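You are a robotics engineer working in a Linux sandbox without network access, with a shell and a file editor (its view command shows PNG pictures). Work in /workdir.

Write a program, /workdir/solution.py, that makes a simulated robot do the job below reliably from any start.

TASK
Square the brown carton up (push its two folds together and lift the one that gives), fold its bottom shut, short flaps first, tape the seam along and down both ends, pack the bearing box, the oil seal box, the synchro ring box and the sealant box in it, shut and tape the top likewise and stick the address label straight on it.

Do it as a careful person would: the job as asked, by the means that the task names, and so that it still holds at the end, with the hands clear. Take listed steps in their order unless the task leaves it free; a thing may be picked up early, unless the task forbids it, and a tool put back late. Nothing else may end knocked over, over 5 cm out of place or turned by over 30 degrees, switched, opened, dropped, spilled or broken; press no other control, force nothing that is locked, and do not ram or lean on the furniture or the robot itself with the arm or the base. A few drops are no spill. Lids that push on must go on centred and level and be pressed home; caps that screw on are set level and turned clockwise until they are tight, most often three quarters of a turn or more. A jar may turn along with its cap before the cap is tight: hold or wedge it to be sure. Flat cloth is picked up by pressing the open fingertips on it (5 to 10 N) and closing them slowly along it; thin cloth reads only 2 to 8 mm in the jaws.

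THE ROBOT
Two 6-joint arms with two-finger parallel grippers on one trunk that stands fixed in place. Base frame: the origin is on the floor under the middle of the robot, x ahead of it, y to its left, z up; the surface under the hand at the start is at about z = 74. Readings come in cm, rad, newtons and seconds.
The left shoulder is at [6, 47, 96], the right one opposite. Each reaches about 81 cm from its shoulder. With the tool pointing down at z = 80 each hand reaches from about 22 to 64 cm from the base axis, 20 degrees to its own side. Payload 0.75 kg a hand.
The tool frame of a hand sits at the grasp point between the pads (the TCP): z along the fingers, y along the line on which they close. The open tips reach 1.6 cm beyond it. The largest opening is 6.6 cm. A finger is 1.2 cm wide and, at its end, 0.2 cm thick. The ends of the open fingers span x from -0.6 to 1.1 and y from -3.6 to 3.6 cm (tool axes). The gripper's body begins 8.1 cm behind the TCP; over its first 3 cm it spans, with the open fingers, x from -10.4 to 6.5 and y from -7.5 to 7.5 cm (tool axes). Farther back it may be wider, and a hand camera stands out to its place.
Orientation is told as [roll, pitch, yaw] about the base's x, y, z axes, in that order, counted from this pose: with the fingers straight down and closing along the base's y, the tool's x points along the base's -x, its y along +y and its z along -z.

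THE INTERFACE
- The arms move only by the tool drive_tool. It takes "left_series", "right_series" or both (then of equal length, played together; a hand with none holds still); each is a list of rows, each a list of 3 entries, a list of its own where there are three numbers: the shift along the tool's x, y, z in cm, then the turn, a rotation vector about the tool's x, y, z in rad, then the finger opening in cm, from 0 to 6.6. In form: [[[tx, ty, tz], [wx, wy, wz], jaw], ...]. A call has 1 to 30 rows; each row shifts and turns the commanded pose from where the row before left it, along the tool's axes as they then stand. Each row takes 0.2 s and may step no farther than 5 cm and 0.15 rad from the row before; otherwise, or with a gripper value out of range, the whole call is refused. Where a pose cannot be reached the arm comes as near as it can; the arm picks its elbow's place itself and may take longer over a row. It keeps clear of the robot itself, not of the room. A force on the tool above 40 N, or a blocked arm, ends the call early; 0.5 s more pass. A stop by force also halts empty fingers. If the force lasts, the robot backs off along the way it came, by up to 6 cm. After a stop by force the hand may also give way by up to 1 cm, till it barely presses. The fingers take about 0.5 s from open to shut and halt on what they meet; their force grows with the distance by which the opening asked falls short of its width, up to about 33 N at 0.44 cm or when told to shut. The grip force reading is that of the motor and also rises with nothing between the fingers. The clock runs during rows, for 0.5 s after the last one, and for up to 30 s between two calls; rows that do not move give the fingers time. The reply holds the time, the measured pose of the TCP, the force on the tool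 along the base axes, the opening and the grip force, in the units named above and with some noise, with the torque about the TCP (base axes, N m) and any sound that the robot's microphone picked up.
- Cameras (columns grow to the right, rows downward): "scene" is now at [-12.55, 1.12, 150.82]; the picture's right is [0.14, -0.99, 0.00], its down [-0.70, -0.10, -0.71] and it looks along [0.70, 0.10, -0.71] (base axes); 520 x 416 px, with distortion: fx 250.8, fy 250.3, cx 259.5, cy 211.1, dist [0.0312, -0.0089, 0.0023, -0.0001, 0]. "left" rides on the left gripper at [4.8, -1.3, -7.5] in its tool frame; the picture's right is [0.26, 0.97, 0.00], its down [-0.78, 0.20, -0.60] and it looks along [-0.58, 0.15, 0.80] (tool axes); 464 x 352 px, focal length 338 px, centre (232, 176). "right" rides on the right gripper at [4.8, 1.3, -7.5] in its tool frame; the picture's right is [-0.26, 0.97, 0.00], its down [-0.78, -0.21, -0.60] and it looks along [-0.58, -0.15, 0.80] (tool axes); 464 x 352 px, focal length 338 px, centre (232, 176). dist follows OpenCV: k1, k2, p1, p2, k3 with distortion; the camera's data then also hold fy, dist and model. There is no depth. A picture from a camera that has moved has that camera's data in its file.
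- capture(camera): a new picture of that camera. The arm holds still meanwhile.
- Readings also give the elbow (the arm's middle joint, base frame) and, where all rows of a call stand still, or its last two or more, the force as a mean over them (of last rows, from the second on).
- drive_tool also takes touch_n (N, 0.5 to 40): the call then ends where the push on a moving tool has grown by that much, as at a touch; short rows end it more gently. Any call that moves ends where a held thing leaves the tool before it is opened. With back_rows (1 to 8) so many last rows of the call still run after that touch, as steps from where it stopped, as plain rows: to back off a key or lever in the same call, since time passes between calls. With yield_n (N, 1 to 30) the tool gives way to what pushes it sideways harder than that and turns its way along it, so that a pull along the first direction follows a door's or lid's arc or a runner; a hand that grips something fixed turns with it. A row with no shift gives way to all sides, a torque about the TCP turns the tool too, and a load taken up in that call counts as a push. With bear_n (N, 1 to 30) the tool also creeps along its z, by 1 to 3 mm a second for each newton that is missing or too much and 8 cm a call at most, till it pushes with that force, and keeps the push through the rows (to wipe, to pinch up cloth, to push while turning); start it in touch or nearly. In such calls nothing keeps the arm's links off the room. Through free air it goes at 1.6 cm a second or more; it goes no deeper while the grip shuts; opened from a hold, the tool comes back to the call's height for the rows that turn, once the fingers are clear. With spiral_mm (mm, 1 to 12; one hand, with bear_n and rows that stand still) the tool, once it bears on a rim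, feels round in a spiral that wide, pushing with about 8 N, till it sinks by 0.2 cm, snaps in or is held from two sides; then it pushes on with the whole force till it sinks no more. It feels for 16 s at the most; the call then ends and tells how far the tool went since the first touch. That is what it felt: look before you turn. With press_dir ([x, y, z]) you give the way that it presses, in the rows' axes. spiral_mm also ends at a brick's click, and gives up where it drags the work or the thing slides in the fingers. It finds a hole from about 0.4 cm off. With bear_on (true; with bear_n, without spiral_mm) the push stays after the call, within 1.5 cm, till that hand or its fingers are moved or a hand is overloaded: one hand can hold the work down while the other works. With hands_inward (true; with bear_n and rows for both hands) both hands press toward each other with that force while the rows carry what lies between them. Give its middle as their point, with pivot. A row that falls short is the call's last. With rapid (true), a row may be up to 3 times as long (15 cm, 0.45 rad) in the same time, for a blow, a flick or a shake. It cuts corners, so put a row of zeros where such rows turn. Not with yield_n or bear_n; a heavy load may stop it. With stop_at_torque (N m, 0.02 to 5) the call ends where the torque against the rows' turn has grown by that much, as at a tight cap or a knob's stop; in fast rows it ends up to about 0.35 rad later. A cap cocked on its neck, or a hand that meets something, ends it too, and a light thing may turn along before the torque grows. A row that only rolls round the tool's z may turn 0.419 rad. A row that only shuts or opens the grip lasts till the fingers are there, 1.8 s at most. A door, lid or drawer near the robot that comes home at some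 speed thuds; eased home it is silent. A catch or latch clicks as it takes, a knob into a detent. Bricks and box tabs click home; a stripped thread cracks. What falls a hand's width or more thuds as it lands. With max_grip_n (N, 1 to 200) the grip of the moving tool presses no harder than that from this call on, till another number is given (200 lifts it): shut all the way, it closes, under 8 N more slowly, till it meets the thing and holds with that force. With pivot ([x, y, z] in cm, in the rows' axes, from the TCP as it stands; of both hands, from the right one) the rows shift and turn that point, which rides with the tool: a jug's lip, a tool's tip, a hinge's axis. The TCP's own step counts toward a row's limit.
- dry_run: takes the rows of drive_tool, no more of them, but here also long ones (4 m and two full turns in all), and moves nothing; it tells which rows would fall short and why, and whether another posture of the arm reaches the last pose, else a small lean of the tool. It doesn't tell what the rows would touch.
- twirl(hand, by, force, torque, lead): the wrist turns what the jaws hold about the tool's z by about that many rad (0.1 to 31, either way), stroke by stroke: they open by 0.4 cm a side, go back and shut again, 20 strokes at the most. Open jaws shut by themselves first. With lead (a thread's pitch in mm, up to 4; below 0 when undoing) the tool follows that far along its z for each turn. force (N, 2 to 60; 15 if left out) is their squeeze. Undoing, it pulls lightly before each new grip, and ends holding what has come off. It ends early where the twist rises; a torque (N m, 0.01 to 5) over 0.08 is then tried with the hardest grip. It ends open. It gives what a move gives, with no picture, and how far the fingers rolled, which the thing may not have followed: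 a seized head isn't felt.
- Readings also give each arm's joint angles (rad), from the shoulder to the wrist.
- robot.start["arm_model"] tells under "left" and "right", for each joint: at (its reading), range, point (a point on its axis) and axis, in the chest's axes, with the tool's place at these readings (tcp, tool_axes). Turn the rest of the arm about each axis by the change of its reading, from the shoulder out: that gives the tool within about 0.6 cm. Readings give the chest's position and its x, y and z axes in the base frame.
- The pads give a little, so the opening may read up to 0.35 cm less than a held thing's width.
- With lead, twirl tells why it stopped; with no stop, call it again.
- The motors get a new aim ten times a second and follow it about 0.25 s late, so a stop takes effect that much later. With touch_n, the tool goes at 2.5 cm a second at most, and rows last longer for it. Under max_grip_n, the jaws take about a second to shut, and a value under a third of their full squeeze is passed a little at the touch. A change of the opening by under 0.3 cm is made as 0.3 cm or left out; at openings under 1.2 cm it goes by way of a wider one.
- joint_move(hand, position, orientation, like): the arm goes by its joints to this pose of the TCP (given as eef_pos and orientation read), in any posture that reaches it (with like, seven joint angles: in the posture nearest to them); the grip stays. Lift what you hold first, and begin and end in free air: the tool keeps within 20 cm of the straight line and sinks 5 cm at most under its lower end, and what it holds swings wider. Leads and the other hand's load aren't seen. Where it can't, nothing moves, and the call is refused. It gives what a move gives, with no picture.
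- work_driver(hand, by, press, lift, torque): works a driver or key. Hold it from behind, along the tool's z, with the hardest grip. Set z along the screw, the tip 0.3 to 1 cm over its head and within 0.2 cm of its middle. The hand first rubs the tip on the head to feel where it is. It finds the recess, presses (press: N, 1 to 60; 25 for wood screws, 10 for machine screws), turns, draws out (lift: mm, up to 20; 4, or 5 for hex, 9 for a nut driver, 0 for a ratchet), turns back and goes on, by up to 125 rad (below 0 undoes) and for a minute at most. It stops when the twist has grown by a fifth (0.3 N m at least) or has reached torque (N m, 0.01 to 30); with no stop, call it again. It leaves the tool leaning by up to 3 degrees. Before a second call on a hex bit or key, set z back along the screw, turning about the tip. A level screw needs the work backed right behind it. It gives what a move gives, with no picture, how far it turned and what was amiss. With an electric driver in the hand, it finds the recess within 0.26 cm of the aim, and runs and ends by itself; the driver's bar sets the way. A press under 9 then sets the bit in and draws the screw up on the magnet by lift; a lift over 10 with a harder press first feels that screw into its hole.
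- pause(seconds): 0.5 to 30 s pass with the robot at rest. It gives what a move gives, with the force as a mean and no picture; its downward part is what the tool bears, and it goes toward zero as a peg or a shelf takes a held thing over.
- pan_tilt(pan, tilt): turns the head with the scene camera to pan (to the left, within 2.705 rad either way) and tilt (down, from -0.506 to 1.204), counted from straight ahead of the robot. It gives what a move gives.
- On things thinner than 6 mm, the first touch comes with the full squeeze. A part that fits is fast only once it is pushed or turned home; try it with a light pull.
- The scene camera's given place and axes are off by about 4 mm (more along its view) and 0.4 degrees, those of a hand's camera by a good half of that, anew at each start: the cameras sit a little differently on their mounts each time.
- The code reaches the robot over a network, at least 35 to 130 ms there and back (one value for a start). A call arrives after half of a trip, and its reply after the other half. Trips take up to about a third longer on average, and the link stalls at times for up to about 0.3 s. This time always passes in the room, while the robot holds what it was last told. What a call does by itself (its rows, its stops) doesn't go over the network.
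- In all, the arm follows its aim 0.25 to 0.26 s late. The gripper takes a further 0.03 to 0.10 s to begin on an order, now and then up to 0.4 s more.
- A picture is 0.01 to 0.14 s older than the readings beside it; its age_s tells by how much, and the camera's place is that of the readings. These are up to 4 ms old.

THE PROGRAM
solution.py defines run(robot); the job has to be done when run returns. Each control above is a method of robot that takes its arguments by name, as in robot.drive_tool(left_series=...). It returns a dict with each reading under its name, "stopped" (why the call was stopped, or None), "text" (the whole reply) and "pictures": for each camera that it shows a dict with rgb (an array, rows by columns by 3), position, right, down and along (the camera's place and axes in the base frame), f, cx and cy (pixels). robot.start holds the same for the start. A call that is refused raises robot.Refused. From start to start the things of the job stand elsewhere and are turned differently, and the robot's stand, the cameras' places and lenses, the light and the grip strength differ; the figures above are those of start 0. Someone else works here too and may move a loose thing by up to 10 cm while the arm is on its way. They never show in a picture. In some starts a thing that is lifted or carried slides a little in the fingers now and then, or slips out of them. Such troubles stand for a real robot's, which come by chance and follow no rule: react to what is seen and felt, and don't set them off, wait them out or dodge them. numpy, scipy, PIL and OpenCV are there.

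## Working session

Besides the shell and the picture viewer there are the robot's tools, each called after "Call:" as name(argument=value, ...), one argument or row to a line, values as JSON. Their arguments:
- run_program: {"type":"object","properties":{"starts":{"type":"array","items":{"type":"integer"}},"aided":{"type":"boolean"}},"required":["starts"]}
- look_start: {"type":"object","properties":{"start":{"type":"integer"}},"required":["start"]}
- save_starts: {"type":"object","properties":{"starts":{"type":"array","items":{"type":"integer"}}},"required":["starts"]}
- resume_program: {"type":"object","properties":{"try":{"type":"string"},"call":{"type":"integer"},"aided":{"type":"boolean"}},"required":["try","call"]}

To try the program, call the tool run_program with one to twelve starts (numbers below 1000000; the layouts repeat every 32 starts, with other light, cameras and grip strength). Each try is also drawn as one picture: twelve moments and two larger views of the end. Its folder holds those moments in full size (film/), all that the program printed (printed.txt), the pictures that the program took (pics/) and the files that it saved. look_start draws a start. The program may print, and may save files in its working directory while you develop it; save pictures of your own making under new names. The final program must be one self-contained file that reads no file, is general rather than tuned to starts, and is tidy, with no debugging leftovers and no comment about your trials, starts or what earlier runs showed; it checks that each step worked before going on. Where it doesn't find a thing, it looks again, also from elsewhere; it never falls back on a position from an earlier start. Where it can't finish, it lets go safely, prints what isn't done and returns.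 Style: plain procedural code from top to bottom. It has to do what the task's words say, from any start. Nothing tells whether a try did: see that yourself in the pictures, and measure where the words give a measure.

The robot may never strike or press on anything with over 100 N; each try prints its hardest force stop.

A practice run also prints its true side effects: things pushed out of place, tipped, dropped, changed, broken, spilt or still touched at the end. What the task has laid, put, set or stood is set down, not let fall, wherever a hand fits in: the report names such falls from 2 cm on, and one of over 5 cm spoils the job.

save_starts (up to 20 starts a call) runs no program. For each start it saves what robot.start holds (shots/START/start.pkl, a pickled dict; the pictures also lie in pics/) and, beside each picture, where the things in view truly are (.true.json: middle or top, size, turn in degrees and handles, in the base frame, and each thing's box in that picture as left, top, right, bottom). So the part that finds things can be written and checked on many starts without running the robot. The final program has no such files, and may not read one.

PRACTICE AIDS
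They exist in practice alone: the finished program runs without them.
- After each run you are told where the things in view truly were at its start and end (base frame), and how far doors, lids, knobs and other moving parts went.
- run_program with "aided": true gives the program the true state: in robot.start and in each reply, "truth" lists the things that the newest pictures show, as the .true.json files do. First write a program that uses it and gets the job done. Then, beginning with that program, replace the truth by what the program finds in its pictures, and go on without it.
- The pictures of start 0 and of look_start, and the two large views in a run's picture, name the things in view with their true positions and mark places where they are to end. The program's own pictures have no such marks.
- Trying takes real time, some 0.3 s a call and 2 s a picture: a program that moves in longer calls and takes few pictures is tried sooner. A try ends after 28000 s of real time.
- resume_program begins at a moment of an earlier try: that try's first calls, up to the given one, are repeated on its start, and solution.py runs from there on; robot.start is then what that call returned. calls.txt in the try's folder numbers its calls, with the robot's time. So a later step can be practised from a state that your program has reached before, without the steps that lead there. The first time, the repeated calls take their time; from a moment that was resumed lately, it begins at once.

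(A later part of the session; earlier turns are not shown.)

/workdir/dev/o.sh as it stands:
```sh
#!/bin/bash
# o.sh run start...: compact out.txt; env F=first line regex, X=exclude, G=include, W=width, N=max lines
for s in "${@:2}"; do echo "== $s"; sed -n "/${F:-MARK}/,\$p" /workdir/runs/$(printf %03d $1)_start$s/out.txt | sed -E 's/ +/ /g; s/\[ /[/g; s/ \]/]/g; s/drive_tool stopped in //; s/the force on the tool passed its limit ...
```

```bash
cd /workdir; G="Once more|STOP|OUT OF|thud|stuck|landed|^label \[|REFUSED|lip in|far tail|Stopped|CRASH|done|WALL" W=130 dev/o.sh 98 112 121 90 109 117 123 126 125 128 129 130
```

```text
== 112
#37 STOP row 2 (left hand):  45 N 
#48 STOP row 3 (left hand):  42 N 
#56 STOP row 3 (right hand):  40 N 
Once more, as the carton has been moved
#316 not stuck 0.2 nom [-10.8 -0 -1.1] true [-12.3 1.2 -2.4] tz 1.5 2.46 [39.8 -11.7 86.6] yaw -176 -15,-1 -15,-1 -14,-1 -14,-1 -1
#325 stuck -1.2 nom [-10.7 -0.8 -0.2] true [-12.3 0.3 -1.7] tz 1.0 2.46 [39.8 -11.7 86.6] yaw -176 -13,1 -13,1 -13,1 -12,1 -11,1 -
Once more, as the tape does not cover the seam
#422 not stuck 0.2 nom [-10.7 0.3 -0.5] true [-12.3 1.9 -2.3] tz 1.7 2.52 [39.8 -11.7 86.6] yaw -176 -15,-2 -15,-2 -14,-2 -14,-2 -
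#431 stuck -1.2 nom [-10.6 -0.7 0.1] true [-12.3 0.7 -1.7] tz 1.3 2.52 [39.8 -11.7 86.6] yaw -176 -13,2 -13,2 -13,2 -12,2 -11,2 -1
Once more, as the tape does not cover the seam
#528 stuck 0.2 nom [-11.3 0.3 -2.4] true [-12.4 1.2 -2.8] tz 1.3 2.38 [39.8 -11.8 86.6] yaw -176 -15,-1 -15,-1 -14,-1 -14,-1 -13,-
Once more, as the tape does not cover the seam
#629 stuck 0.2 nom [-11.2 0.1 -1.8] true [-12.4 1 -2.5] tz 1.4 2.38 [39.8 -11.8 86.6] yaw -176 -15,-2 -15,-2 -14,-2 -14,-2 -13,-2 
far tail 0.43
Stopped, as the tape does not reach down the far end 
== 121
#35 STOP row 2 (left hand):  40 N 
#85 STOP row 2 (left hand):  40 N 
#103 STOP row 3 (right hand):  40 N 
#319 not stuck 0.2 nom [-9.3 0.1 -0.1] true [-12.3 2.8 -3.4] tz 1.7 2.56 [40.4 -11.9 86.6] yaw -171 -15,-1 -15,-1 -14,-1 -14,-1 -1
#330 not stuck -1.2 nom [-8.6 -0.9 0.5] true [-12.3 1.8 -3.5] tz 1.3 2.66 [40.4 -11.8 86.6] yaw -171 -11,2 -11,2 -11,2 -11,2 -10,2
#342 not stuck 1.6 nom [-7.6 1.9 0.7] true [-12.1 4.7 -4.2] tz 1.3 2.84 [40.4 -11.8 86.6] yaw -171 -11,2 -11,2 -11,2 -10,2 -10,2 -
#354 not stuck 0.2 nom [-7.8 0.6 0.5] true [-12.2 3.6 -4.4] tz 1.3 2.81 [40.4 -11.8 86.6] yaw -171 -11,2 -11,2 -11,2 -10,2 -10,2 -
#365 stuck -2.4 nom [-7.8 -1.9 0.5] true [-12.1 1.1 -4.4] tz 1.2 2.79 [40.4 -11.8 86.6] yaw -171 -11,2 -11,2 -11,2 -10,2 -10,2 -9,
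Once more, as the tape does not cover the seam
#469 not stuck 0.2 nom [-9.2 0.2 0.6] true [-12.2 1.7 -3] tz 1.6 2.59 [40.5 -11.9 86.6] yaw -171 -15,-1 -15,-1 -14,-1 -14,-1 -13,-
#479 stuck -1.2 nom [-9 -0.9 0.7] true [-12.2 0.5 -3.1] tz 1.1 2.61 [40.5 -11.9 86.6] yaw -171 -11,2 -11,2 -11,2 -11,2 -10,2 -10,2
far tail 0.57
Once more, as the tape does not reach down the far end
#589 not stuck 0.2 nom [-8.6 0.4 1.5] true [-12.1 1.9 -2.7] tz 1.4 2.7 [40.5 -11.8 86.6] yaw -171 -15,-1 -15,-1 -14,-1 -14,-1 -13,
#599 stuck -1.2 nom [-8.4 -0.9 0.8] true [-12.3 0.5 -3.6] tz 1.1 2.7 [40.5 -11.8 86.6] yaw -171 -11,2 -11,2 -11,2 -10,2 -10,2 -9,2
far tail 0.57
Once more, as the tape does not reach down the far end
#703 stuck 0.2 nom [-11.7 0.4 -1.5] true [-12.7 1.8 -1.9] tz 0.9 2.23 [40.5 -11.9 86.6] yaw -171 -15,-1 -15,-1 -14,-1 -14,-1 -13,-
far tail 0.57
Once more, as the tape does not reach down the far end
#811 stuck 0.2 nom [-8.9 0.4 -1.5] true [-12.3 1.1 -3.3] tz 1.5 2.44 [40.4 -11.8 86.6] yaw -171 -15,-1 -15,-1 -14,-1 -14,-1 -13,-1
far tail 0.57
Stopped, as the tape does not reach down the far end 
== 90
#36 STOP row 2 (left hand):  40 N 
#47 STOP row 3 (left hand):  40 N 
#55 STOP row 3 (right hand):  42 N 
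#283 not stuck 0.2 nom [-9.8 0.3 1.2] true [-12.1 -1.6 -1.7] tz 1.4 2.58 [37.8 -17.8 86.6] yaw -175 -15,-2 -15,-2 -14,-2 -14,-2 -1
#294 not stuck -1.2 nom [-9.3 -1 0.5] true [-11.9 -2.6 -2.5] tz 1.2 2.63 [38 -17.8 86.6] yaw -174 -12,2 -12,2 -12,2 -11,2 -11,2 -1
#302 stuck 1.6 nom [-9.6 2 0.5] true [-11.9 0.9 -2.4] tz 1.2 2.58 [38 -17.8 86.6] yaw -174 -11,2 -11,2 -11,2 -10,2 -10,2 -9,2 -9,2
Once more, as the tape does not cover the seam
#395 stuck 0.2 nom [-13.3 0.5 -2.1] true [-12.6 0.6 -2] tz 1.3 2.18 [38.1 -17.7 86.6] yaw -174 -15,-2 -15,-2 -14,-2 -14,-2 -13,-2 
far tail 1.00
#864 stuck 0.2 nom [-11.3 0.2 -1.7] true [-12.3 0.3 -2.1] tz 1.2 2.3 [37.5 -17.3 79.2] yaw 4 -15,-2 -15,-2 -14,-2 -14,-2 -13,-2 -1
#872 OUT OF REACH ["right row 9 (row 9: the arm would meet the robot's body; short by 0"]
far tail 1.00
#931 STOP row 5 (right hand):  41 N 
label [-1.04 0.66 0] 2.4 ([36.7, -16.2, 84.5], -83.0, 0) c [37.9 -16.9 79.2] yaw 4 th 90 bT90 fT90 lT90 rT90
The job is done.
== 109
#27 STOP row 2 (left hand):  43 N 
#38 STOP row 3 (left hand):  43 N 
#46 STOP row 3 (right hand):  40 N 
Once more, as the far short flap does not go in
#301 stuck 0.2 nom [-12.8 0.5 -0.3] true [-12.2 -0.2 -3.2] tz 1.3 2.22 [41.1 -9.3 86.6] yaw -180 -15,-2 -15,-2 -14,-2 -14,-2 -13,-
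far tail 1.00
Once more, as the bearing box is not as it seemed from afar
REFUSED joint_move it found no way there; nothing moved
#715 STOP row 2 (right hand):  41 N 
#724 STOP row 2 (right hand):  41 N 
#829 stuck 0.2 nom [-13.4 0.6 -0.4] true [-12.3 -0.5 -2.6] tz 1.6 2.16 [41.7 -10.4 79.2] yaw 3 -15,-2 -15,-2 -14,-2 -14,-2 -13,-2 
far tail 1.00
label [-1.22 0.67 0] -1.6 ([40.4, -9.9, 84.5], -89.0, 0) c [41.7 -10.4 79.2] yaw 3 th 89 bT90
The job is done.
== 117
#44 STOP row 2 (left hand):  40 N 
#55 STOP row 3 (left hand):  42 N 
#63 STOP row 2 (right hand):  40 N 
#273 not stuck 0.2 nom [-8.5 0.5 -3.2] true [-12.5 3 -2] tz 0.9 2.17 [40.3 -12.8 86.6] yaw -176 -15,-2 -15,-2 -14,-2 -14,-2 -13,-2
#282 not stuck -1.2 nom [-8.5 -1.1 -3] true [-12.6 1.3 -1.9] tz 0.8 2.17 [40.3 -12.8 86.6] yaw -176 -11,-2 -11,-2 -11,-2 -10,-2 -1
#291 not stuck 1.6 nom [-8.5 1.9 -3.1] true [-12.6 4.3 -2] tz 0.9 2.17 [40.3 -12.8 86.6] yaw -176 -11,-2 -11,-2 -11,-2 -10,-2 -10,
#300 not stuck 0.2 nom [-8.5 0.3 -3] true [-12.6 2.6 -1.9] tz 0.9 2.17 [40.3 -12.8 86.6] yaw -176 -11,-2 -11,-2 -11,-2 -10,-2 -10,
#309 stuck -2.4 nom [-8.5 -2.2 -2.9] true [-12.6 0.2 -1.9] tz 0.8 2.17 [40.3 -12.8 86.6] yaw -176 -11,-2 -11,-2 -11,-2 -10,-2 -10,
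Once more, as the tape does not cover the seam
#407 not stuck 0.2 nom [-9.1 0.4 -1.5] true [-12.5 2.9 -2.4] tz 1.1 2.3 [40.3 -12.8 86.6] yaw -176 -15,-2 -15,-2 -14,-2 -14,-2 -13
#416 stuck -1.2 nom [-9.1 -0.8 -0.7] true [-12.7 1.6 -2] tz 1.0 2.3 [40.3 -12.8 86.6] yaw -176 -11,-0 -11,-0 -11,-0 -10,-0 -10,-0 
far tail 1.00
#573 STOP row 2 (left hand):  48 N 
#575 STOP row 5 (left hand):  50 N 
landed on the box [0.47 -0.12 -2.02]
landed on the box [-0.07 -0.28 -1.22]
#587 STOP row 2 (left hand):  49 N 
#589 STOP row 5 (left hand):  44 N 
landed on the box [0.32 0.34 -2.4]
Once more, as the fingers do not get round the oil seal box
landed on the box [0.29 -0.33 -1.74]
#608 STOP row 1 (left hand):  44 N 
Once more, as the synchro ring box is not as it seemed from afar
Stopped, as the synchro ring box is nowhere to be seen 
== 123
#36 STOP row 2 (left hand):  41 N 
#46 STOP row 1 (left hand):  40 N 
#48 STOP row 3 (left hand):  40 N 
#57 OUT OF REACH ["left row 1 (row 1: the arm can't take that pose from this posture; "]
REFUSED joint_move it found no way there; nothing moved
REFUSED joint_move it found no way there; nothing moved
#267 stuck 0.2 nom [-10.7 0.5 -1.2] true [-12.4 1.2 -2.7] tz 1.2 2.17 [41 -10.7 86.6] yaw 179 -15,-2 -15,-2 -14,-2 -14,-2 -13,-2 -
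far tail 1.00
#329 STOP row 2 (right hand):  43 N 
REFUSED joint_move it found no way there; nothing moved
#746 stuck 0.2 nom [-10.2 0.6 -1.2] true [-12.3 1.1 -2.5] tz 0.8 2.17 [41.3 -10.4 79.2] yaw 2 -15,-2 -15,-2 -14,-2 -14,-2 -13,-2 -
far tail 1.00
label [-1.16 0.55 0] -1.0 ([40.3, -9.7, 84.5], -90.0, 0) no truth
The job is done.
== 126
#35 STOP row 2 (left hand):  43 N 
#38 STOP row 3 (left hand):  40 N 
#50 STOP row 2 (left hand):  40 N 
Once more, as the carton does not rise
#79 STOP row 2 (left hand):  42 N 
#90 STOP row 3 (left hand):  46 N 
#98 STOP row 3 (right hand):  47 N 
Once more, as the long flaps do not stay shut
#338 stuck 0.2 nom [-9.6 0.2 0.4] true [-12.3 -0.5 -2.1] tz 2.3 2.5 [40.3 -10.9 86.6] yaw 177 -15,-2 -15,-2 -14,-2 -14,-2 -13,-2 -
far tail 1.00
#835 stuck 0.2 nom [-11.8 0.4 -2.2] true [-12.5 0.1 -2.6] tz 0.9 2.21 [41.2 -10.7 79.2] yaw 5 -15,-2 -15,-2 -14,-2 -14,-2 -13,-2 -
far tail 1.00
lip in the fingers 0.61
label [-1.11 0.02 0] -1.9 ([39.9, -10.4, 84.5], -87.0, 0) c [41.2 -10.5 79.2] yaw 5 th 90 bT90
The job is done.
== 125
#37 STOP row 2 (left hand):  41 N 
#257 stuck 0.2 nom [-9.3 0.3 2.4] true [-11.8 0.5 -1.9] tz 1.8 2.65 [40.9 -10.2 86.6] yaw -180 -15,-2 -15,-2 -14,-2 -14,-2 -13,-2 
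far tail 1.00
REFUSED joint_move it found no way there; nothing moved
#763 not stuck 0.2 nom [-11.3 0.2 0.5] true [-12 0.6 -2.6] tz 2.0 2.45 [40.6 -11.7 79.2] yaw 2 -15,-2 -15,-2 -14,-2 -14,-2 -13,-2 
#774 stuck -1.2 nom [-10.3 -1.1 0.6] true [-11.9 -0.6 -3.3] tz 1.6 2.58 [40.6 -11.7 79.2] yaw 2 -14,1 -14,1 -14,1 -13,1 -13,1 -12,
far tail 1.00
lip in the fingers 0.48
REFUSED joint_move the controller broke the call off; the robot may have moved
FAILED WALL TIME
== 128
#46 STOP row 2 (left hand):  44 N 
#57 STOP row 3 (left hand):  44 N 
Once more, as the long flaps do not stay shut
#309 stuck 0.2 nom [-8.9 0.3 0.6] true [-12 0.7 -2] tz 1.9 2.64 [40.7 -9 86.6] yaw -177 -15,-1 -15,-1 -14,-1 -14,-1 -13,-1 -13,-1 
Once more, as the tape does not cover the seam
#408 stuck 0.2 nom [-9.1 0.3 0.4] true [-12 -0 -1.8] tz 2.0 2.59 [40.7 -9.2 86.6] yaw -177 -15,-2 -15,-2 -14,-2 -14,-2 -13,-2 -13,
far tail 0.57
Once more, as the tape does not reach down the far end
#514 stuck 0.2 nom [-8.8 0.4 0.8] true [-12.1 -0 -2.1] tz 1.8 2.68 [40.7 -9.2 86.6] yaw -177 -15,-2 -15,-2 -14,-2 -14,-2 -13,-2 -1
far tail 0.57
Once more, as the tape does not reach down the far end
#619 stuck 0.2 nom [-9.7 0.3 -0.3] true [-12.1 0.1 -2.1] tz 2.2 2.53 [40.7 -9.2 86.6] yaw -177 -15,-2 -15,-2 -14,-2 -14,-2 -13,-2 
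far tail 1.00
Once more, as the synchro ring box is not as it seemed from afar
Once more, as the finger has missed the far short flap
Once more, as the finger has missed the far short flap
Once more, as the finger has missed the far short flap
Once more, as the finger has missed the far short flap
Stopped, as the finger has missed the far short flap 
== 129
#37 STOP row 2 (left hand):  42 N 
#48 STOP row 3 (left hand):  42 N 
#56 STOP row 3 (right hand):  40 N 
#155 STOP row 2 (right hand):  40 N 
Once more, as the long flaps do not stay shut
#299 stuck 0.2 nom [-13 0.3 -1.3] true [-12.2 -0.8 -2.8] tz 1.6 2.29 [40.6 -9.5 86.6] yaw -179 -15,-2 -15,-2 -14,-2 -14,-2 -13,-2 
far tail 1.00
#796 stuck 0.2 nom [-13.4 0.2 -1.3] true [-12 -0.7 -3.1] tz 1.9 2.33 [40.3 -9.4 79.2] yaw -5 -15,-2 -15,-2 -14,-2 -14,-2 -13,-1 -1
far tail 1.00
label [-1.07 0.61 0] -0.7 ([39.2, -8.8, 84.5], -94.0, 0) c [40.2 -9.3 79.2] yaw -5 th 89 bT90
The job is done.
== 130
#37 STOP row 2 (left hand):  40 N 
#262 stuck 0.2 nom [-10.6 0.4 0.4] true [-12 0.2 -2.9] tz 2.2 2.38 [41.6 -10.9 86.6] yaw 178 -15,-2 -15,-2 -14,-2 -14,-2 -13,-2 -1
far tail 1.00
#661 STOP row 2 (right hand):  43 N 
#670 STOP row 2 (right hand):  45 N 
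#674 STOP row 11 (left hand):  40 N 
Once more, as the short flaps do not stay under the long one
#761 STOP row 2 (right hand):  49 N 
#770 STOP row 2 (right hand):  40 N 
#865 stuck 0.2 nom [-12.3 -0 -0.6] true [-12.2 -0.4 -3.5] tz 1.8 2.3 [40.6 -9.5 79.2] yaw 2 -15,-2 -15,-2 -14,-2 -14,-2 -13,-2 -13
far tail 1.00
FAILED WALL TIME
```

```bash
cd /workdir; nproc; cat src/z_dbg.py | sed -n 1,119p | grep -n "def tape_st" -A22; G="beside|wall|^#[0-9]+ on |over|roller error| top |tape seam|hover|hold " W=260 N=34 dev/o.sh 98 112
```

```text
2
73:def tape_st(tag):
74-    top, f = carton_pose(); top = top + 5.4 * UP
75-    T = DBG['truth']; B = np.stack([f, np.cross(UP, f), UP]); p, R = measured('right'); o, Gm = held_gun(state['hold'])
76-    true = ''
77-    if 'red tape gun' in T:
78-        t = T['red tape gun']; d = vec(*t['centre']) - vec(*t['handles'][0])
79-        G = Rot.align_vectors([d, Gm[:, 1]], [vec(9.35, 1.7, 0), vec(0, 1, 0)], weights=[1, 10])[0].as_matrix()
80-        true = (B @ (vec(*t['centre']) + G @ vec(14.15, -5.05, 0) - top)).round(1)
81-    mark(); print('#%d' % DBG['n'], tag, 'nom', (B @ (o - top)).round(1), 'true', true, 'tz %.1f' % state['trim']['right'][2], gap('right'), true_line().split(' th ')[0][2:], DBG.pop('tape', ''))
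82-def true_of(name):
83-    t = DBG['truth'].get(name); return t and (t['centre'], t['yaw'], t.get('tilt'))
84-real_run = main = run
85-def run(robot):
86-    robot = Proxy(robot)
87-    out = sys.stdout; sys.stdout = open('out.txt', 'w', buffering=1)
88-    try:
89-        if FROM:
90-            if isinstance(FROM, dict):
91-                st = int(os.getcwd().split('start')[-1]); globals()['FROM'] = (FROM[st][0], st, FROM[st][1])
92-                if len(FROM) and 'STEP' in globals(): globals()['FIRST'] = STEP[st]
93-            begin(robot)
94-            d = glob.glob('/workdir/runs/%03d_start%d' % FROM[:2])[0]
95-            old = pickle.load(open(d + '/log.pkl', 'rb'))
== 112
#9 SAW [40.8 -15.2] yaw -89 0.47 walls 2 | c [40.3 -15 74.7] yaw -89 th 2 
#55 SAW [39.1 -21.1] yaw -86 0.44 walls 104 | c [38 -20.1 83.3] yaw -82 up -8/-0 th 108 
#60 over 133 c [38.7 -18.3 79.7] yaw -79 th 134 r [38.6 -21 85.8]
#61 over 136 c [38.9 -18 79.6] yaw -79 th 135 r [38.8 -20.6 85.6]
#64 SAW [40.1 -25.9] yaw -80 0.38 walls 84 | c [39.9 -25.3 81.8] yaw -80 th 82 
#66 SAW [40 -25.4] yaw -79 0.46 walls 81 | c [39.9 -25.3 81.8] yaw -80 th 82 
#85 SAW [38.2 -11.8] yaw 9 0.41 walls 86 | c [38.2 -11.7 86.6] yaw -172 th 85 
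#87 SAW [38.1 -11.7] yaw 9 0.43 walls 84 right 0 far -4 left 0 near 2 | c [38.2 -11.7 86.6] yaw -172 th 85 
#99 SAW [40.2 -11.9] yaw 9 0.43 walls 87 right 0 far -3 left 0 near 3 | c [40.3 -12 86.6] yaw -171 th 88 
#108 SAW [40.8 -12.5] yaw 14 0.43 walls 87 right 0 far -4 left 0 near 3 | c [40.9 -12.5 86.6] yaw -167 th 88 
#120 SAW [40.5 -12] yaw 8 0.43 walls 87 right 0 far -4 left 2 near 3 | c [40.7 -12 86.6] yaw -172 th 87 bT-2
#145 SAW [40.5 -12.6] yaw 6 0.47 walls 86 right 0 far 60 left -2 near 3 | c [40.7 -12.6 86.6] yaw -173 th 86 lB60
#146 SAW [40.5 -12.7] yaw 7 0.47 walls 86 right 0 far 60 left -3 near 3 | c [40.7 -12.6 86.6] yaw -173 th 86 lB60
#170 SAW [41.7 -13.8] yaw 13 0.48 walls 86 right -2 far 62 left -3 near 45 | c [41.7 -13.7 86.6] yaw -168 th 87 rB67
#171 SAW [41.7 -13.8] yaw 13 0.48 walls 86 right -2 far 62 left -2 near 48 | c [41.7 -13.7 86.6] yaw -168 th 87 rB67
#183 SAW [40.2 -12] yaw 5 0.51 walls 90 right 2 far 62 left -3 near 48 | c [40.2 -11.9 86.6] yaw -176 th 91 lB60 rB66
#200 hold c [39.1 -12.2 86.6] yaw -177 th 87 fB-3 lB88 rB91 l [46 -5.9 99.7] r [43.7 -14 89.7]
#207 SAW [38.5 -9.9] yaw -5 0.52 walls 87 right -3 far 90 left 40 near 76 | c [38.5 -10.1 86.6] yaw 174 th 87 rB83
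#218 SAW [40.1 -11.7] yaw 7 0.52 walls 87 right -2 far 90 left 44 near 78 | c [40.1 -11.9 86.6] yaw -173 th 88 rB83
hold [18.58 -0.08 1.41] 0.29 bias [-0.01 0.24 -0.8]
#263 hover nom [14.4 -13.4 -1.7] true [15 -13.2 -2.2] tz 1.6 2.2 [39.8 -12.2 86.6] yaw -176 
#267 beside nom [12.4 -0.1 -6.2] true [12.8 0.1 -6.7] tz 3.2 2.2 [39.8 -12.2 86.6] yaw -176 13,-5
#274 wall nom [9.6 -0.2 -4.1] true [12.5 0.3 -5.1] tz 1.7 2.35 [39.8 -12.3 86.6] yaw -176 12,-5 12,-5 11,-5 10,-5 10,-5 9,-5 9,-5+
#277 on nom [8.7 0.2 -1.7] true [12.5 0.3 -3.2] tz 3.3 2.41 [39.8 -12.3 86.6] yaw -176 8,-3 8,-2+ 8,-1
roller error 1.1
#281 over nom [8.4 0.1 2.5] true [9.1 2.2 1.7] tz 2.9 2.17 [39.8 -12.3 86.6] yaw -176 9,0 12,1 10,2
#286 top nom [-0.1 0 -0.1] true [3 2.2 0.9] tz -0.8 2.41 [39.8 -12.1 86.6] yaw -176 9,1 8,1 6,1+SNAP 3,1+ 1,1+
#300 top nom [-14.1 0 -0.8] true [-11.1 1.9 1] tz -0.8 2.38 [39.8 -11.7 86.6] yaw -176 -1,1+ -4,1+ -6,1+ -8,1+ -10,1 -11,1 -12,1 -13,1
tape seam 0.81 near 0.71
Once more, as the tape does not cover the seam
hold [18.52 -0.15 1.61] 0.28 bias [0.06 0.31 -0.86]
#368 hover nom [14.2 -12.8 -2] true [14.6 -12.3 -2.6] tz 1.8 2.2 [39.8 -11.8 86.6] yaw -176 
#372 beside nom [12.4 -0.1 -6.3] true [13 0.4 -6.9] tz 3.3 2.2 [39.8 -11.8 86.6] yaw -176 13,-5
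#379 wall nom [9.6 -0.2 -4.2] true [12.4 0.5 -5.3] tz 2.5 2.35 [39.8 -11.8 86.6] yaw -176 12,-5 12,-5 11,-5 10,-5 10,-5 9,-5 9,-5+
```

```bash
cd /workdir; for s in 112 121 90 117 128 109 123 126 125 129 130; do G="^#[0-9]+ (wall|on|over|top) nom|tape seam|far tail" W=260 N=12 dev/o.sh 98 $s | sed -E 's/\[[0-9. -]+\] yaw -?[0-9]+//' ; done | awk '/^==/{print;n=0;next} {print}' | grep -v "nom \[-1[0-9]" | cut -c1-140
```

```text
== 112
#274 wall nom [9.6 -0.2 -4.1] true [12.5 0.3 -5.1] tz 1.7 2.35  12,-5 12,-5 11,-5 10,-5 10,-5 9,-5 9,-5+
#277 on nom [8.7 0.2 -1.7] true [12.5 0.3 -3.2] tz 3.3 2.41  8,-3 8,-2+ 8,-1
#281 over nom [8.4 0.1 2.5] true [9.1 2.2 1.7] tz 2.9 2.17  9,0 12,1 10,2
#286 top nom [-0.1 0 -0.1] true [3 2.2 0.9] tz -0.8 2.41  9,1 8,1 6,1+SNAP 3,1+ 1,1+
tape seam 0.81 near 0.71
#379 wall nom [9.6 -0.2 -4.2] true [12.4 0.5 -5.3] tz 2.5 2.35  12,-5 12,-5 11,-5 10,-5 10,-5 9,-5 9,-5+
#382 on nom [8.9 0.2 -1.5] true [12.4 0.7 -2.9] tz 3.9 2.41  8,-3 8,-2 8,-1
#386 over nom [8.6 0.2 2.4] true [9.2 2.4 1.4] tz 3.0 2.17  9,0 12,1 10,2
#391 top nom [-0 0 -0.3] true [3.9 2.2 0.9] tz -0.8 2.44  9,1 8,1 6,1+SNAP 3,1+ 1,1+
tape seam 0.85 near 0.71
== 121
#274 wall nom [8.9 0 -4] true [12.6 0.5 -5.2] tz 1.6 2.42  12,-5 12,-5 11,-5 10,-5 10,-5 9,-5 9,-5 8,-5+
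#277 on nom [7.9 0.2 -1.8] true [12.5 0.6 -3.3] tz 3.4 2.5  8,-3 8,-2 8,-1+
#281 over nom [8.7 0 2.5] true [9.2 2.1 1.4] tz 3.0 2.17  8,0 12,1 10,2
#286 top nom [0 -0.2 -0.1] true [3.8 2.1 1] tz -0.8 2.49  9,1 8,1 6,1 3,1+SNAP 1,1+
tape seam 0.56 near 0.00
#424 wall nom [8.2 -0 -4.7] true [12.5 0 -6.1] tz 2.3 2.48  12,-5 12,-5 11,-5 10,-5 10,-5 9,-5 9,-5 8,-5 7,-5
#427 on nom [7.4 0.3 -1.1] true [12.3 0.6 -2.9] tz 3.9 2.56  7,-3 7,-2+ 7,-1
#431 over nom [8.9 -0 2.5] true [9.3 1.7 1.3] tz 3.1 2.17  8,0 12,1 10,2
#436 top nom [0.3 -0.2 -0.1] true [4.3 1.7 0.9] tz -0.8 2.5  9,1 8,1 6,1 3,1+SNAP 1,1+
tape seam 1.00 near 1.00
== 90
#241 wall nom [10.3 -0.3 -4.3] true [12.6 -1.1 -5.4] tz 2.4 2.24  12,-5 12,-5 11,-5 10,-5 10,-5 9,-5+
#244 on nom [9.3 0.1 -1.2] true [12.5 -0.9 -2.6] tz 3.2 2.3  8,-3 8,-2+ 8,-1
#248 over nom [8.2 -0.1 2.4] true [9.8 -0 1.5] tz 2.4 2.16  9,0 12,1 10,2
#253 top nom [-0.3 0 0.8] true [2.4 -1 1] tz -0.4 2.24  9,1+ 8,1 6,1+ 3,1+ 1,1+
tape seam 0.41 near 0.71
#359 wall nom [10.3 -0.2 -4.2] true [12.6 -1.1 -5.3] tz 2.3 2.24  12,-5 12,-5 11,-5 10,-5 10,-5 9,-5+
#362 on nom [9.3 0.1 -1.3] true [12.5 -0.7 -2.7] tz 3.2 2.3  8,-3 8,-2+ 8,-1
#366 over nom [8.4 -0.2 2.5] true [10 0.2 1.6] tz 2.5 2.16  9,0 12,1 10,2
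#371 top nom [-0.4 -0.1 0.8] true [2.8 -0.2 1] tz -0.4 2.3  9,1+ 8,1 6,1+ 3,1+ 1,1+
tape seam 1.00 near 1.00
== 117
#230 wall nom [12.8 -0.4 -4.7] true [12.8 0.3 -3.6] tz 3.2 2.2  12,-5 12,-5+
#233 on nom [10.6 0.3 -0.4] true [12.2 0.8 0.5] tz 3.1 2.25  11,-3 10,-2+ 10,-1+
#237 over nom [10.4 -0.3 2.9] true [10.1 0.6 4.1] tz 2.9 2.17  11,0 12,1 10,2
#242 top nom [2.3 -0.4 -0.1] true [1.3 0.9 1.3] tz -0.4 2.17  9,1 8,1+ 6,1+ 3,1+ 1,1+
tape seam 0.74 near 0.57
#364 wall nom [12.3 -0.4 -4.6] true [12.7 0.4 -5] tz 3.3 2.2  12,-5 12,-5 11,-5+
#367 on nom [11.2 0.1 -1.2] true [12.8 0.6 -1.9] tz 3.7 2.25  10,-3 10,-2+ 10,-1+
#371 over nom [10.1 -0.3 2.8] true [10.1 1.1 2.3] tz 2.8 2.17  11,0 12,1 10,2
#376 top nom [1.7 -0.3 1.3] true [1.2 0.7 1.1] tz 0.0 2.17  9,1+ 8,1+ 6,1+ 3,1+ 1,1+
tape seam 1.00 near 1.00
== 128
#265 wall nom [9.6 -0.1 -4.3] true [12.7 0.1 -4] tz 1.3 2.33  12,-5 12,-5 11,-5 10,-5 10,-5 9,-5 9,-5+
#268 on nom [8.7 0.1 -1.5] true [12.6 0.4 -1.6] tz 2.2 2.38  8,-3 8,-2 8,-1
#272 over nom [8.5 -0.1 2.4] true [9.6 1.7 2.8] tz 3.1 2.17  9,0 12,1 10,2
#277 top nom [0.3 -0.1 -0.1] true [1.9 0.6 0.9] tz -1.2 2.22  9,1 8,1 6,1+SNAP 3,1 1,1+
tape seam 0.85 near 1.00
#365 wall nom [9.9 -0.2 -4] true [12.5 -0 -3.7] tz 1.3 2.29  12,-5 12,-5 11,-5 10,-5 10,-5 9,-5 9,-5+
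#368 on nom [8.8 0.1 -0.9] true [12.5 0.1 -0.9] tz 2.2 2.37  8,-3 8,-2 8,-1
#372 over nom [8.4 -0 2.4] true [9.3 1.6 2.8] tz 3.1 2.17  9,0 12,1 10,2
#377 top nom [0.4 -0.4 -0] true [1.9 0.2 1] tz -0.8 2.21  9,1 8,1+SNAP 6,1 3,1+ 1,1+
tape seam 0.96 near 1.00
== 109
#264 wall nom [12.3 -0.5 -4.5] true [12.7 -0.6 -5.2] tz 3.6 2.19  12,-5 12,-5 11,-5+
#267 on nom [11.2 -0.1 -1.3] true [12.7 0.4 -2] tz 3.7 2.28  10,-3+ 10,-2 10,-1+
#271 over nom [9.7 -0 2.8] true [9.8 0.5 2.1] tz 3.3 2.16  11,0 12,1 10,2
#276 top nom [1.5 0 2.1] true [2.1 -0.6 0.9] tz 0.0 2.16  9,1+ 8,1+ 6,1+ 3,1+ 1,1+
tape seam 1.00 near 1.00
far tail 1.00
#795 wall nom [12.2 -0.3 -4.5] true [13.1 -0.4 -4.8] tz 3.4 2.22  12,-5 12,-5 11,-5+
#798 on nom [11.3 0.1 -1.2] true [12.8 0.6 -1.7] tz 3.9 2.28  10,-3+ 10,-2 10,-1+
#802 over nom [10.1 0 2.9] true [10.3 0.4 2.4] tz 3.3 2.16  11,0 12,1 10,2
#807 top nom [1.6 0 1.9] true [2 -0.9 1] tz 0.0 2.16  9,1+ 8,1+ 6,1+ 3,1+ 1,1+
== 123
#228 wall nom [12.8 -0.5 -4.7] true [12.6 -0.5 -4.9] tz 3.4 2.2  12,-5 12,-5+
#231 on nom [11.7 0 -1.1] true [12.6 0.5 -1.3] tz 4.0 2.26  11,-3+ 10,-2 10,-1+
#235 over nom [10.3 -0.1 2.8] true [9.7 0.7 2.6] tz 3.2 2.17  11,0 12,1 10,2
#240 top nom [1.9 -0.1 1.5] true [1.3 0.1 1] tz 0.0 2.17  9,1+ 8,1+ 6,1+ 3,1+ 1,1+
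tape seam 1.00 near 1.00
far tail 1.00
#706 wall nom [13.6 -0.4 -4.8] true [12.9 -0.6 -4.6] tz 3.2 2.17  12,-5+
#709 on nom [11.9 0 -1.1] true [12.8 0.1 -1.1] tz 3.7 2.27  11,-3+ 11,-2 11,-1+
#713 over nom [10.8 -0.1 3.1] true [10.1 0.3 3] tz 3.1 2.17  12,0 12,1 10,2
#718 top nom [2.5 -0.3 1.3] true [1.6 -0.1 1] tz 0.0 2.17  9,1+ 8,1+ 6,1+ 3,1+ 1,1+
== 126
#297 wall nom [11.3 -0.4 -4.6] true [12.6 -0.3 -4.7] tz 3.3 2.24  12,-5 12,-5 11,-5 10,-5+
#300 on nom [10.8 0 -1.3] true [12.6 0.3 -1.6] tz 3.9 2.27  10,-3+ 10,-2 10,-1+
#304 over nom [9.2 0 2.6] true [9.4 0.9 2.4] tz 3.0 2.18  10,0 12,1 10,2
#309 top nom [0.7 0.1 0.9] true [1 0.3 0.9] tz 0.0 2.18  9,1+ 8,1+ 6,1+ 3,1+ 1,1+
tape seam 1.00 near 1.00
far tail 1.00
#797 wall nom [11.2 -0.1 -4.2] true [12.7 -0.1 -4.4] tz 3.3 2.27  12,-5 12,-5 11,-5 10,-5+
#800 on nom [10.4 -0.1 -1] true [12.8 -0.1 -1.4] tz 4.0 2.3  10,-3+ 10,-2 10,-1
#804 over nom [9.4 0.1 2.7] true [9.7 1.1 2.5] tz 3.2 2.18  10,0 12,1 10,2
#809 top nom [0.8 -0 0.9] true [0.9 0.4 0.9] tz 0.0 2.18  9,1+ 8,1+ 6,1+ 3,1+ 1,1+
== 125
#215 wall nom [9.9 0 -4] true [12.6 0.8 -4.7] tz 1.4 2.38  12,-5 12,-5 11,-5 10,-5 10,-5 9,-5 9,-5+
#218 on nom [8.9 0.3 -1.9] true [12.7 1.2 -2.9] tz 3.8 2.48  8,-3 8,-2 8,-1+
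#222 over nom [9.1 -0.2 2.6] true [9.5 1.1 1.9] tz 3.2 2.18  9,0 12,1 10,2
#227 top nom [0.9 0 1.3] true [2 -0.4 0.9] tz 0.0 2.18  9,1+SNAP 8,1+ 6,1+ 3,1+ 1,1+
tape seam 1.00 near 1.00
far tail 1.00
#721 wall nom [9.8 0 -4] true [12.5 1.1 -4.9] tz 1.4 2.35  12,-5 12,-5 11,-5 10,-5 10,-5 9,-5 9,-5+
#724 on nom [8.9 0.1 -1.7] true [12.6 1.4 -2.8] tz 3.6 2.45  8,-3 8,-2 8,-1+
#728 over nom [8.8 -0 2.5] true [9.3 1.2 1.6] tz 3.1 2.18  9,0 12,1 10,2
#733 top nom [0.4 -0.1 0.3] true [4.8 0.8 0.9] tz -0.8 2.45  9,1 8,1 6,1 3,1+SNAP 1,1+
== 129
#264 wall nom [11.7 -0.3 -4.2] true [13.1 0.1 -4.6] tz 3.2 2.19  12,-5 12,-5 11,-5 10,-5+
#267 on nom [10.8 -0.1 -1.3] true [13 0.3 -1.9] tz 3.4 2.27  10,-3 10,-2 10,-1+
#271 over nom [9.2 0.1 2.5] true [10.1 0.9 2] tz 3.1 2.17  up -0/-89 10,0 12,1 10,2
#276 top nom [0.8 -0.1 1.2] true [1.9 -0.4 0.9] tz 0.0 2.17  9,1+ 8,1+ 6,1+ 3,1+ 1,1+
tape seam 1.00 near 1.00
far tail 1.00
#761 wall nom [11.3 -0.5 -4.1] true [12.8 -0 -4.7] tz 2.9 2.2  12,-5 12,-5 11,-5 10,-5 10,-5+
#764 on nom [10.4 -0.1 -1.5] true [12.6 0.3 -2.4] tz 3.8 2.28  9,-3 9,-2 9,-1
#768 over nom [8.9 -0.1 2.7] true [10 0.5 2] tz 3.1 2.17  10,0 12,1 10,2
#773 top nom [0.4 -0 1.1] true [3.1 -0.4 0.8] tz -0.4 2.24  9,1+ 8,1 6,1+ 3,1+ 1,1+
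== 130
#223 wall nom [12.2 -0.3 -4] true [12.8 1 -4.6] tz 3.1 2.27  12,-5 12,-5 11,-5+
#226 on nom [11.6 0.2 -1.3] true [12.8 1.5 -2.2] tz 3.0 2.32  11,-3 11,-2 11,-1
#230 over nom [10.5 -0.1 2.9] true [9.9 1.4 2] tz 3.3 2.16  11,0 12,1 10,2
#235 top nom [2.2 -0.1 1.8] true [2.4 -0.1 0.9] tz -0.8 2.19  9,1 8,1 6,1+SNAP 3,1+ 1,1+
tape seam 0.96 near 1.00
far tail 1.00
#829 wall nom [12.8 -0.2 -4.5] true [12.8 0.4 -5.4] tz 3.3 2.19  12,-5 12,-5+SNAP
#832 on nom [11.9 0.1 -1.1] true [12.9 1 -2.1] tz 3.9 2.27  11,-3 11,-2+ 11,-1+
#836 over nom [10.3 -0.1 3] true [10 0.9 1.9] tz 3.3 2.16  12,0 12,1 10,2
#841 top nom [2 -0.1 2.1] true [2.3 -0.5 1] tz 0.0 2.16  9,1+ 8,1+ 6,1+ 3,1+ 1,1+
```

```bash
cd /workdir; diff /tmp/src_097/e_tape.py src/e_tape.py; for r in 97; do for d in runs/0${r}_start*; do s=${d##*start}; echo -n "$s: "; grep -E "tape seam|far tail" $d/out.txt | tr '\n' ' '; grep -E "^#[0-9]+ (over|top) nom" $d/out.txt | grep -c SNAP; done; done
```

```text
120c120,121
<     """Press the roller on the far wall till the tape sticks, and roll it up and over the edge."""
---
>     """Press the roller on the far wall till the tape sticks, and roll it up and over the edge. The hand presses by
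>     turning, which keeps the gun upright and its frame off the edge."""
121a123
>     on_wall = lambda along, up: roll((along, up, np.interp(along, (6.5, 12.8), (-8, 7))), pressing=[f])
127c129
<         if roll((along, -4.6, 7), pressing=[f]) or push() > 3.8:
---
>         if on_wall(along, -4.6) or push() > 3.8:
135c137
<         roll((along, up, 7), pressing=[f])
---
>         on_wall(along, up)
138c140
<     roll((along + 0.7, 0.1, 7), pressing=[f])
---
>     on_wall(along + 0.7, 0.1)
183c185
<     for aside, firm_steps in ((0.2, 2), (-1.2, 2), (1.6, 2), (0.2, 4), (-2.4, 3), (2.8, 3)):
---
>     for aside, firm_steps in ((0.2, 4), (-1.2, 3), (1.6, 3), (0.2, 5), (-2.4, 3), (2.8, 3)):
103: tape seam 1.00 near 1.00 far tail 1.00 tape seam 1.00 near 1.00 far tail 1.00 0
104: tape seam 1.00 near 1.00 far tail 1.00 0
109: 0
112: tape seam 0.96 near 1.00 far tail 0.57 tape seam 1.00 near 1.00 far tail 0.57 tape seam 1.00 near 1.00 far tail 0.57 tape seam 1.00 near 1.00 far tail 0.57 1
113: tape seam 1.00 near 1.00 far tail 1.00 tape seam 1.00 near 1.00 far tail 1.00 0
115: tape seam 1.00 near 1.00 far tail 1.00 tape seam 1.00 near 1.00 far tail 1.00 0
117: 0
118: tape seam 1.00 near 1.00 far tail 1.00 tape seam 1.00 near 1.00 far tail 1.00 0
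121: tape seam 1.00 near 0.00 tape seam 1.00 near 1.00 far tail 1.00 tape seam 1.00 near 1.00 far tail 1.00 0
123: 0
125: tape seam 1.00 near 1.00 far tail 1.00 tape seam 1.00 near 1.00 far tail 1.00 0
126: tape seam 1.00 near 1.00 far tail 1.00 0
```

```bash
cd /workdir; for s in 112 121 125 103 104 126; do G="^#[0-9]+ (wall|on|over|top) nom|tape seam|far tail" W=260 N=5 dev/o.sh 97 $s | sed -E 's/\[[0-9. -]+\] yaw -?[0-9]+//' ; done | grep -v "nom \[-1[0-9]" | cut -c1-140; cat /tmp/t38.py
```

```text
== 112
#252 wall nom [9 -0 -4.6] true [12.8 0.6 -3.5] tz 3.0 2.46  12,-5 12,-5 11,-5 10,-5 10,-5 9,-5 9,-5 8,-5 7,-5
#255 on nom [7.2 0.5 -0.5] true [11.5 1.1 0.5] tz 2.8 2.49  7,-3 7,-2+ 7,-1+
#259 over nom [9 -0.3 2.1] true [9.4 0.7 2.6] tz 2.9 2.17  8,0 12,1 10,2
#264 top nom [1.1 -0.4 -0.1] true [1.3 0.7 1] tz 0.0 2.17  9,1+ 8,1+ 6,1+ 3,1+ 1,1+
== 121
#277 wall nom [9.7 -0 -4.5] true [13.1 0.3 -4.8] tz 2.4 2.4  12,-5 12,-5 11,-5 10,-5 10,-5 9,-5 9,-5 8,-5
#280 on nom [8.7 0.1 -1.1] true [12.6 0.5 -1.5] tz 3.2 2.43  8,-3 8,-2 8,-1+
#284 over nom [9.2 0.1 2.3] true [9.4 0.8 1.5] tz 2.6 2.17  8,0 12,1+ 10,2
#289 top nom [0.8 -0.1 0.2] true [3.6 1.2 0.8] tz -0.8 2.37  9,1 8,1 6,1+ 3,1+ 1,1+
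== 125
#234 wall nom [10.4 0 -4.6] true [12.9 0.4 -4.8] tz 3.3 2.31  12,-5 12,-5 11,-5 10,-5 10,-5 9,-5+
#237 on nom [10 0.1 -1.1] true [12.9 0.5 -1.4] tz 3.8 2.35  9,-3+ 9,-2 9,-1
#241 over nom [9.4 -0.2 2] true [9.3 0.5 1.5] tz 3.1 2.18  10,0+ 12,1 10,2
#246 top nom [0.6 0 0.8] true [2.8 -0.5 0.9] tz -0.4 2.28  9,1+ 8,1 6,1+ 3,1+ 1,1+
== 103
#220 wall nom [13.3 -0.8 -5.2] true [12.9 -0.4 -5.3] tz 3.2 2.21  12,-5+
#223 on nom [12.3 0.2 -1] true [12.8 0.7 -1.2] tz 3.8 2.27  11,-3+ 11,-2 11,-1+
#227 over nom [11 -0.2 2.6] true [9.8 0.4 2.4] tz 3.2 2.18  12,0+ 12,1 10,2
#232 top nom [2.2 -0.1 1.3] true [1 0.2 1] tz -0.4 2.18  9,1 8,1+ 6,1+ 3,1+ 1,1+
== 104
#214 wall nom [11.1 -0.4 -4.5] true [12.7 -0.9 -4.1] tz 2.9 2.21  12,-5 12,-5 11,-5 10,-5 10,-5 9,-5+
#217 on nom [9.8 0.1 -1.2] true [12.5 -0.3 -0.8] tz 3.6 2.28  8,-3 8,-2+ 8,-1
#221 over nom [8.8 -0.1 2.2] true [9.6 -0.5 2.4] tz 2.8 2.18  9,0 12,1 10,2
#226 top nom [-0 0.1 0.5] true [1.1 -0.8 1] tz 0.0 2.18  9,1+ 8,1+ 6,1+ 3,1+ 1,1+
== 126
#253 wall nom [11.8 -0.3 -4.5] true [12.6 -0.3 -4.4] tz 3.2 2.24  12,-5 12,-5 11,-5 10,-5+
#256 on nom [10.6 0.2 -1] true [12.5 0.3 -1] tz 3.4 2.3  10,-3 10,-2 10,-1+
#260 over nom [9.9 -0.2 2.4] true [10.1 0.4 2.3] tz 3.0 2.18  10,0 12,1 10,2
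#265 top nom [1.5 -0 0.8] true [1.8 0.1 0.9] tz -0.4 2.18  9,1+ 8,1+ 6,1 3,1+ 1,1+
exec(open('/workdir/dev/vis.py').read())
import re
for run in sys.argv[1:]:
  for d in sorted(glob.glob('/workdir/runs/%s_start*'%run)):
    try: D=pickle.load(open(d+'/log.pkl','rb'))
    except Exception: continue
    calls={c[0]:c for c in D['calls']}; txt=open(d+'/out.txt').read()
    for m,m2 in list(zip(re.finditer(r'#(\d+) beside',txt),re.finditer(r'#(\d+) wall nom',txt)))[:2]:
        a,b=int(m.group(1)),int(m2.group(1)); row=[]
        state.update(D['log'][a]); mid,f=carton_pose()
        for k in range(a,b+1):
            o=calls[k][4]
            if 'left_eef_pos' not in o: continue
            state['reply']=o; T={t['name']:t for t in o.get('truth',[])}; t=T.get('red tape gun')
            dd=vec(*t['centre'])-vec(*t['handles'][0]); lean=np.degrees(np.arctan2(dd@f,-dd[2]))-10.3
            ro,G=held_gun(state['hold']); nl=np.degrees(np.arctan2(G[:,0]@f,-G[2,0]))
            side=np.degrees(np.arctan2(dd@np.cross(UP,f),-dd[2]))
            row.append('%.2f/%.0f%s'%(gap('right'),lean,'+'*('rip' in o['text'])))
        print(d[-12:].replace('start',''),'grip %.0f nom %.0f side %.0f roll-tilt %.0f'%(o['right_grasp_force'],nl,side,np.degrees(np.arcsin(G[2,2]))),' '.join(row[:1]+row[-5:]))
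```

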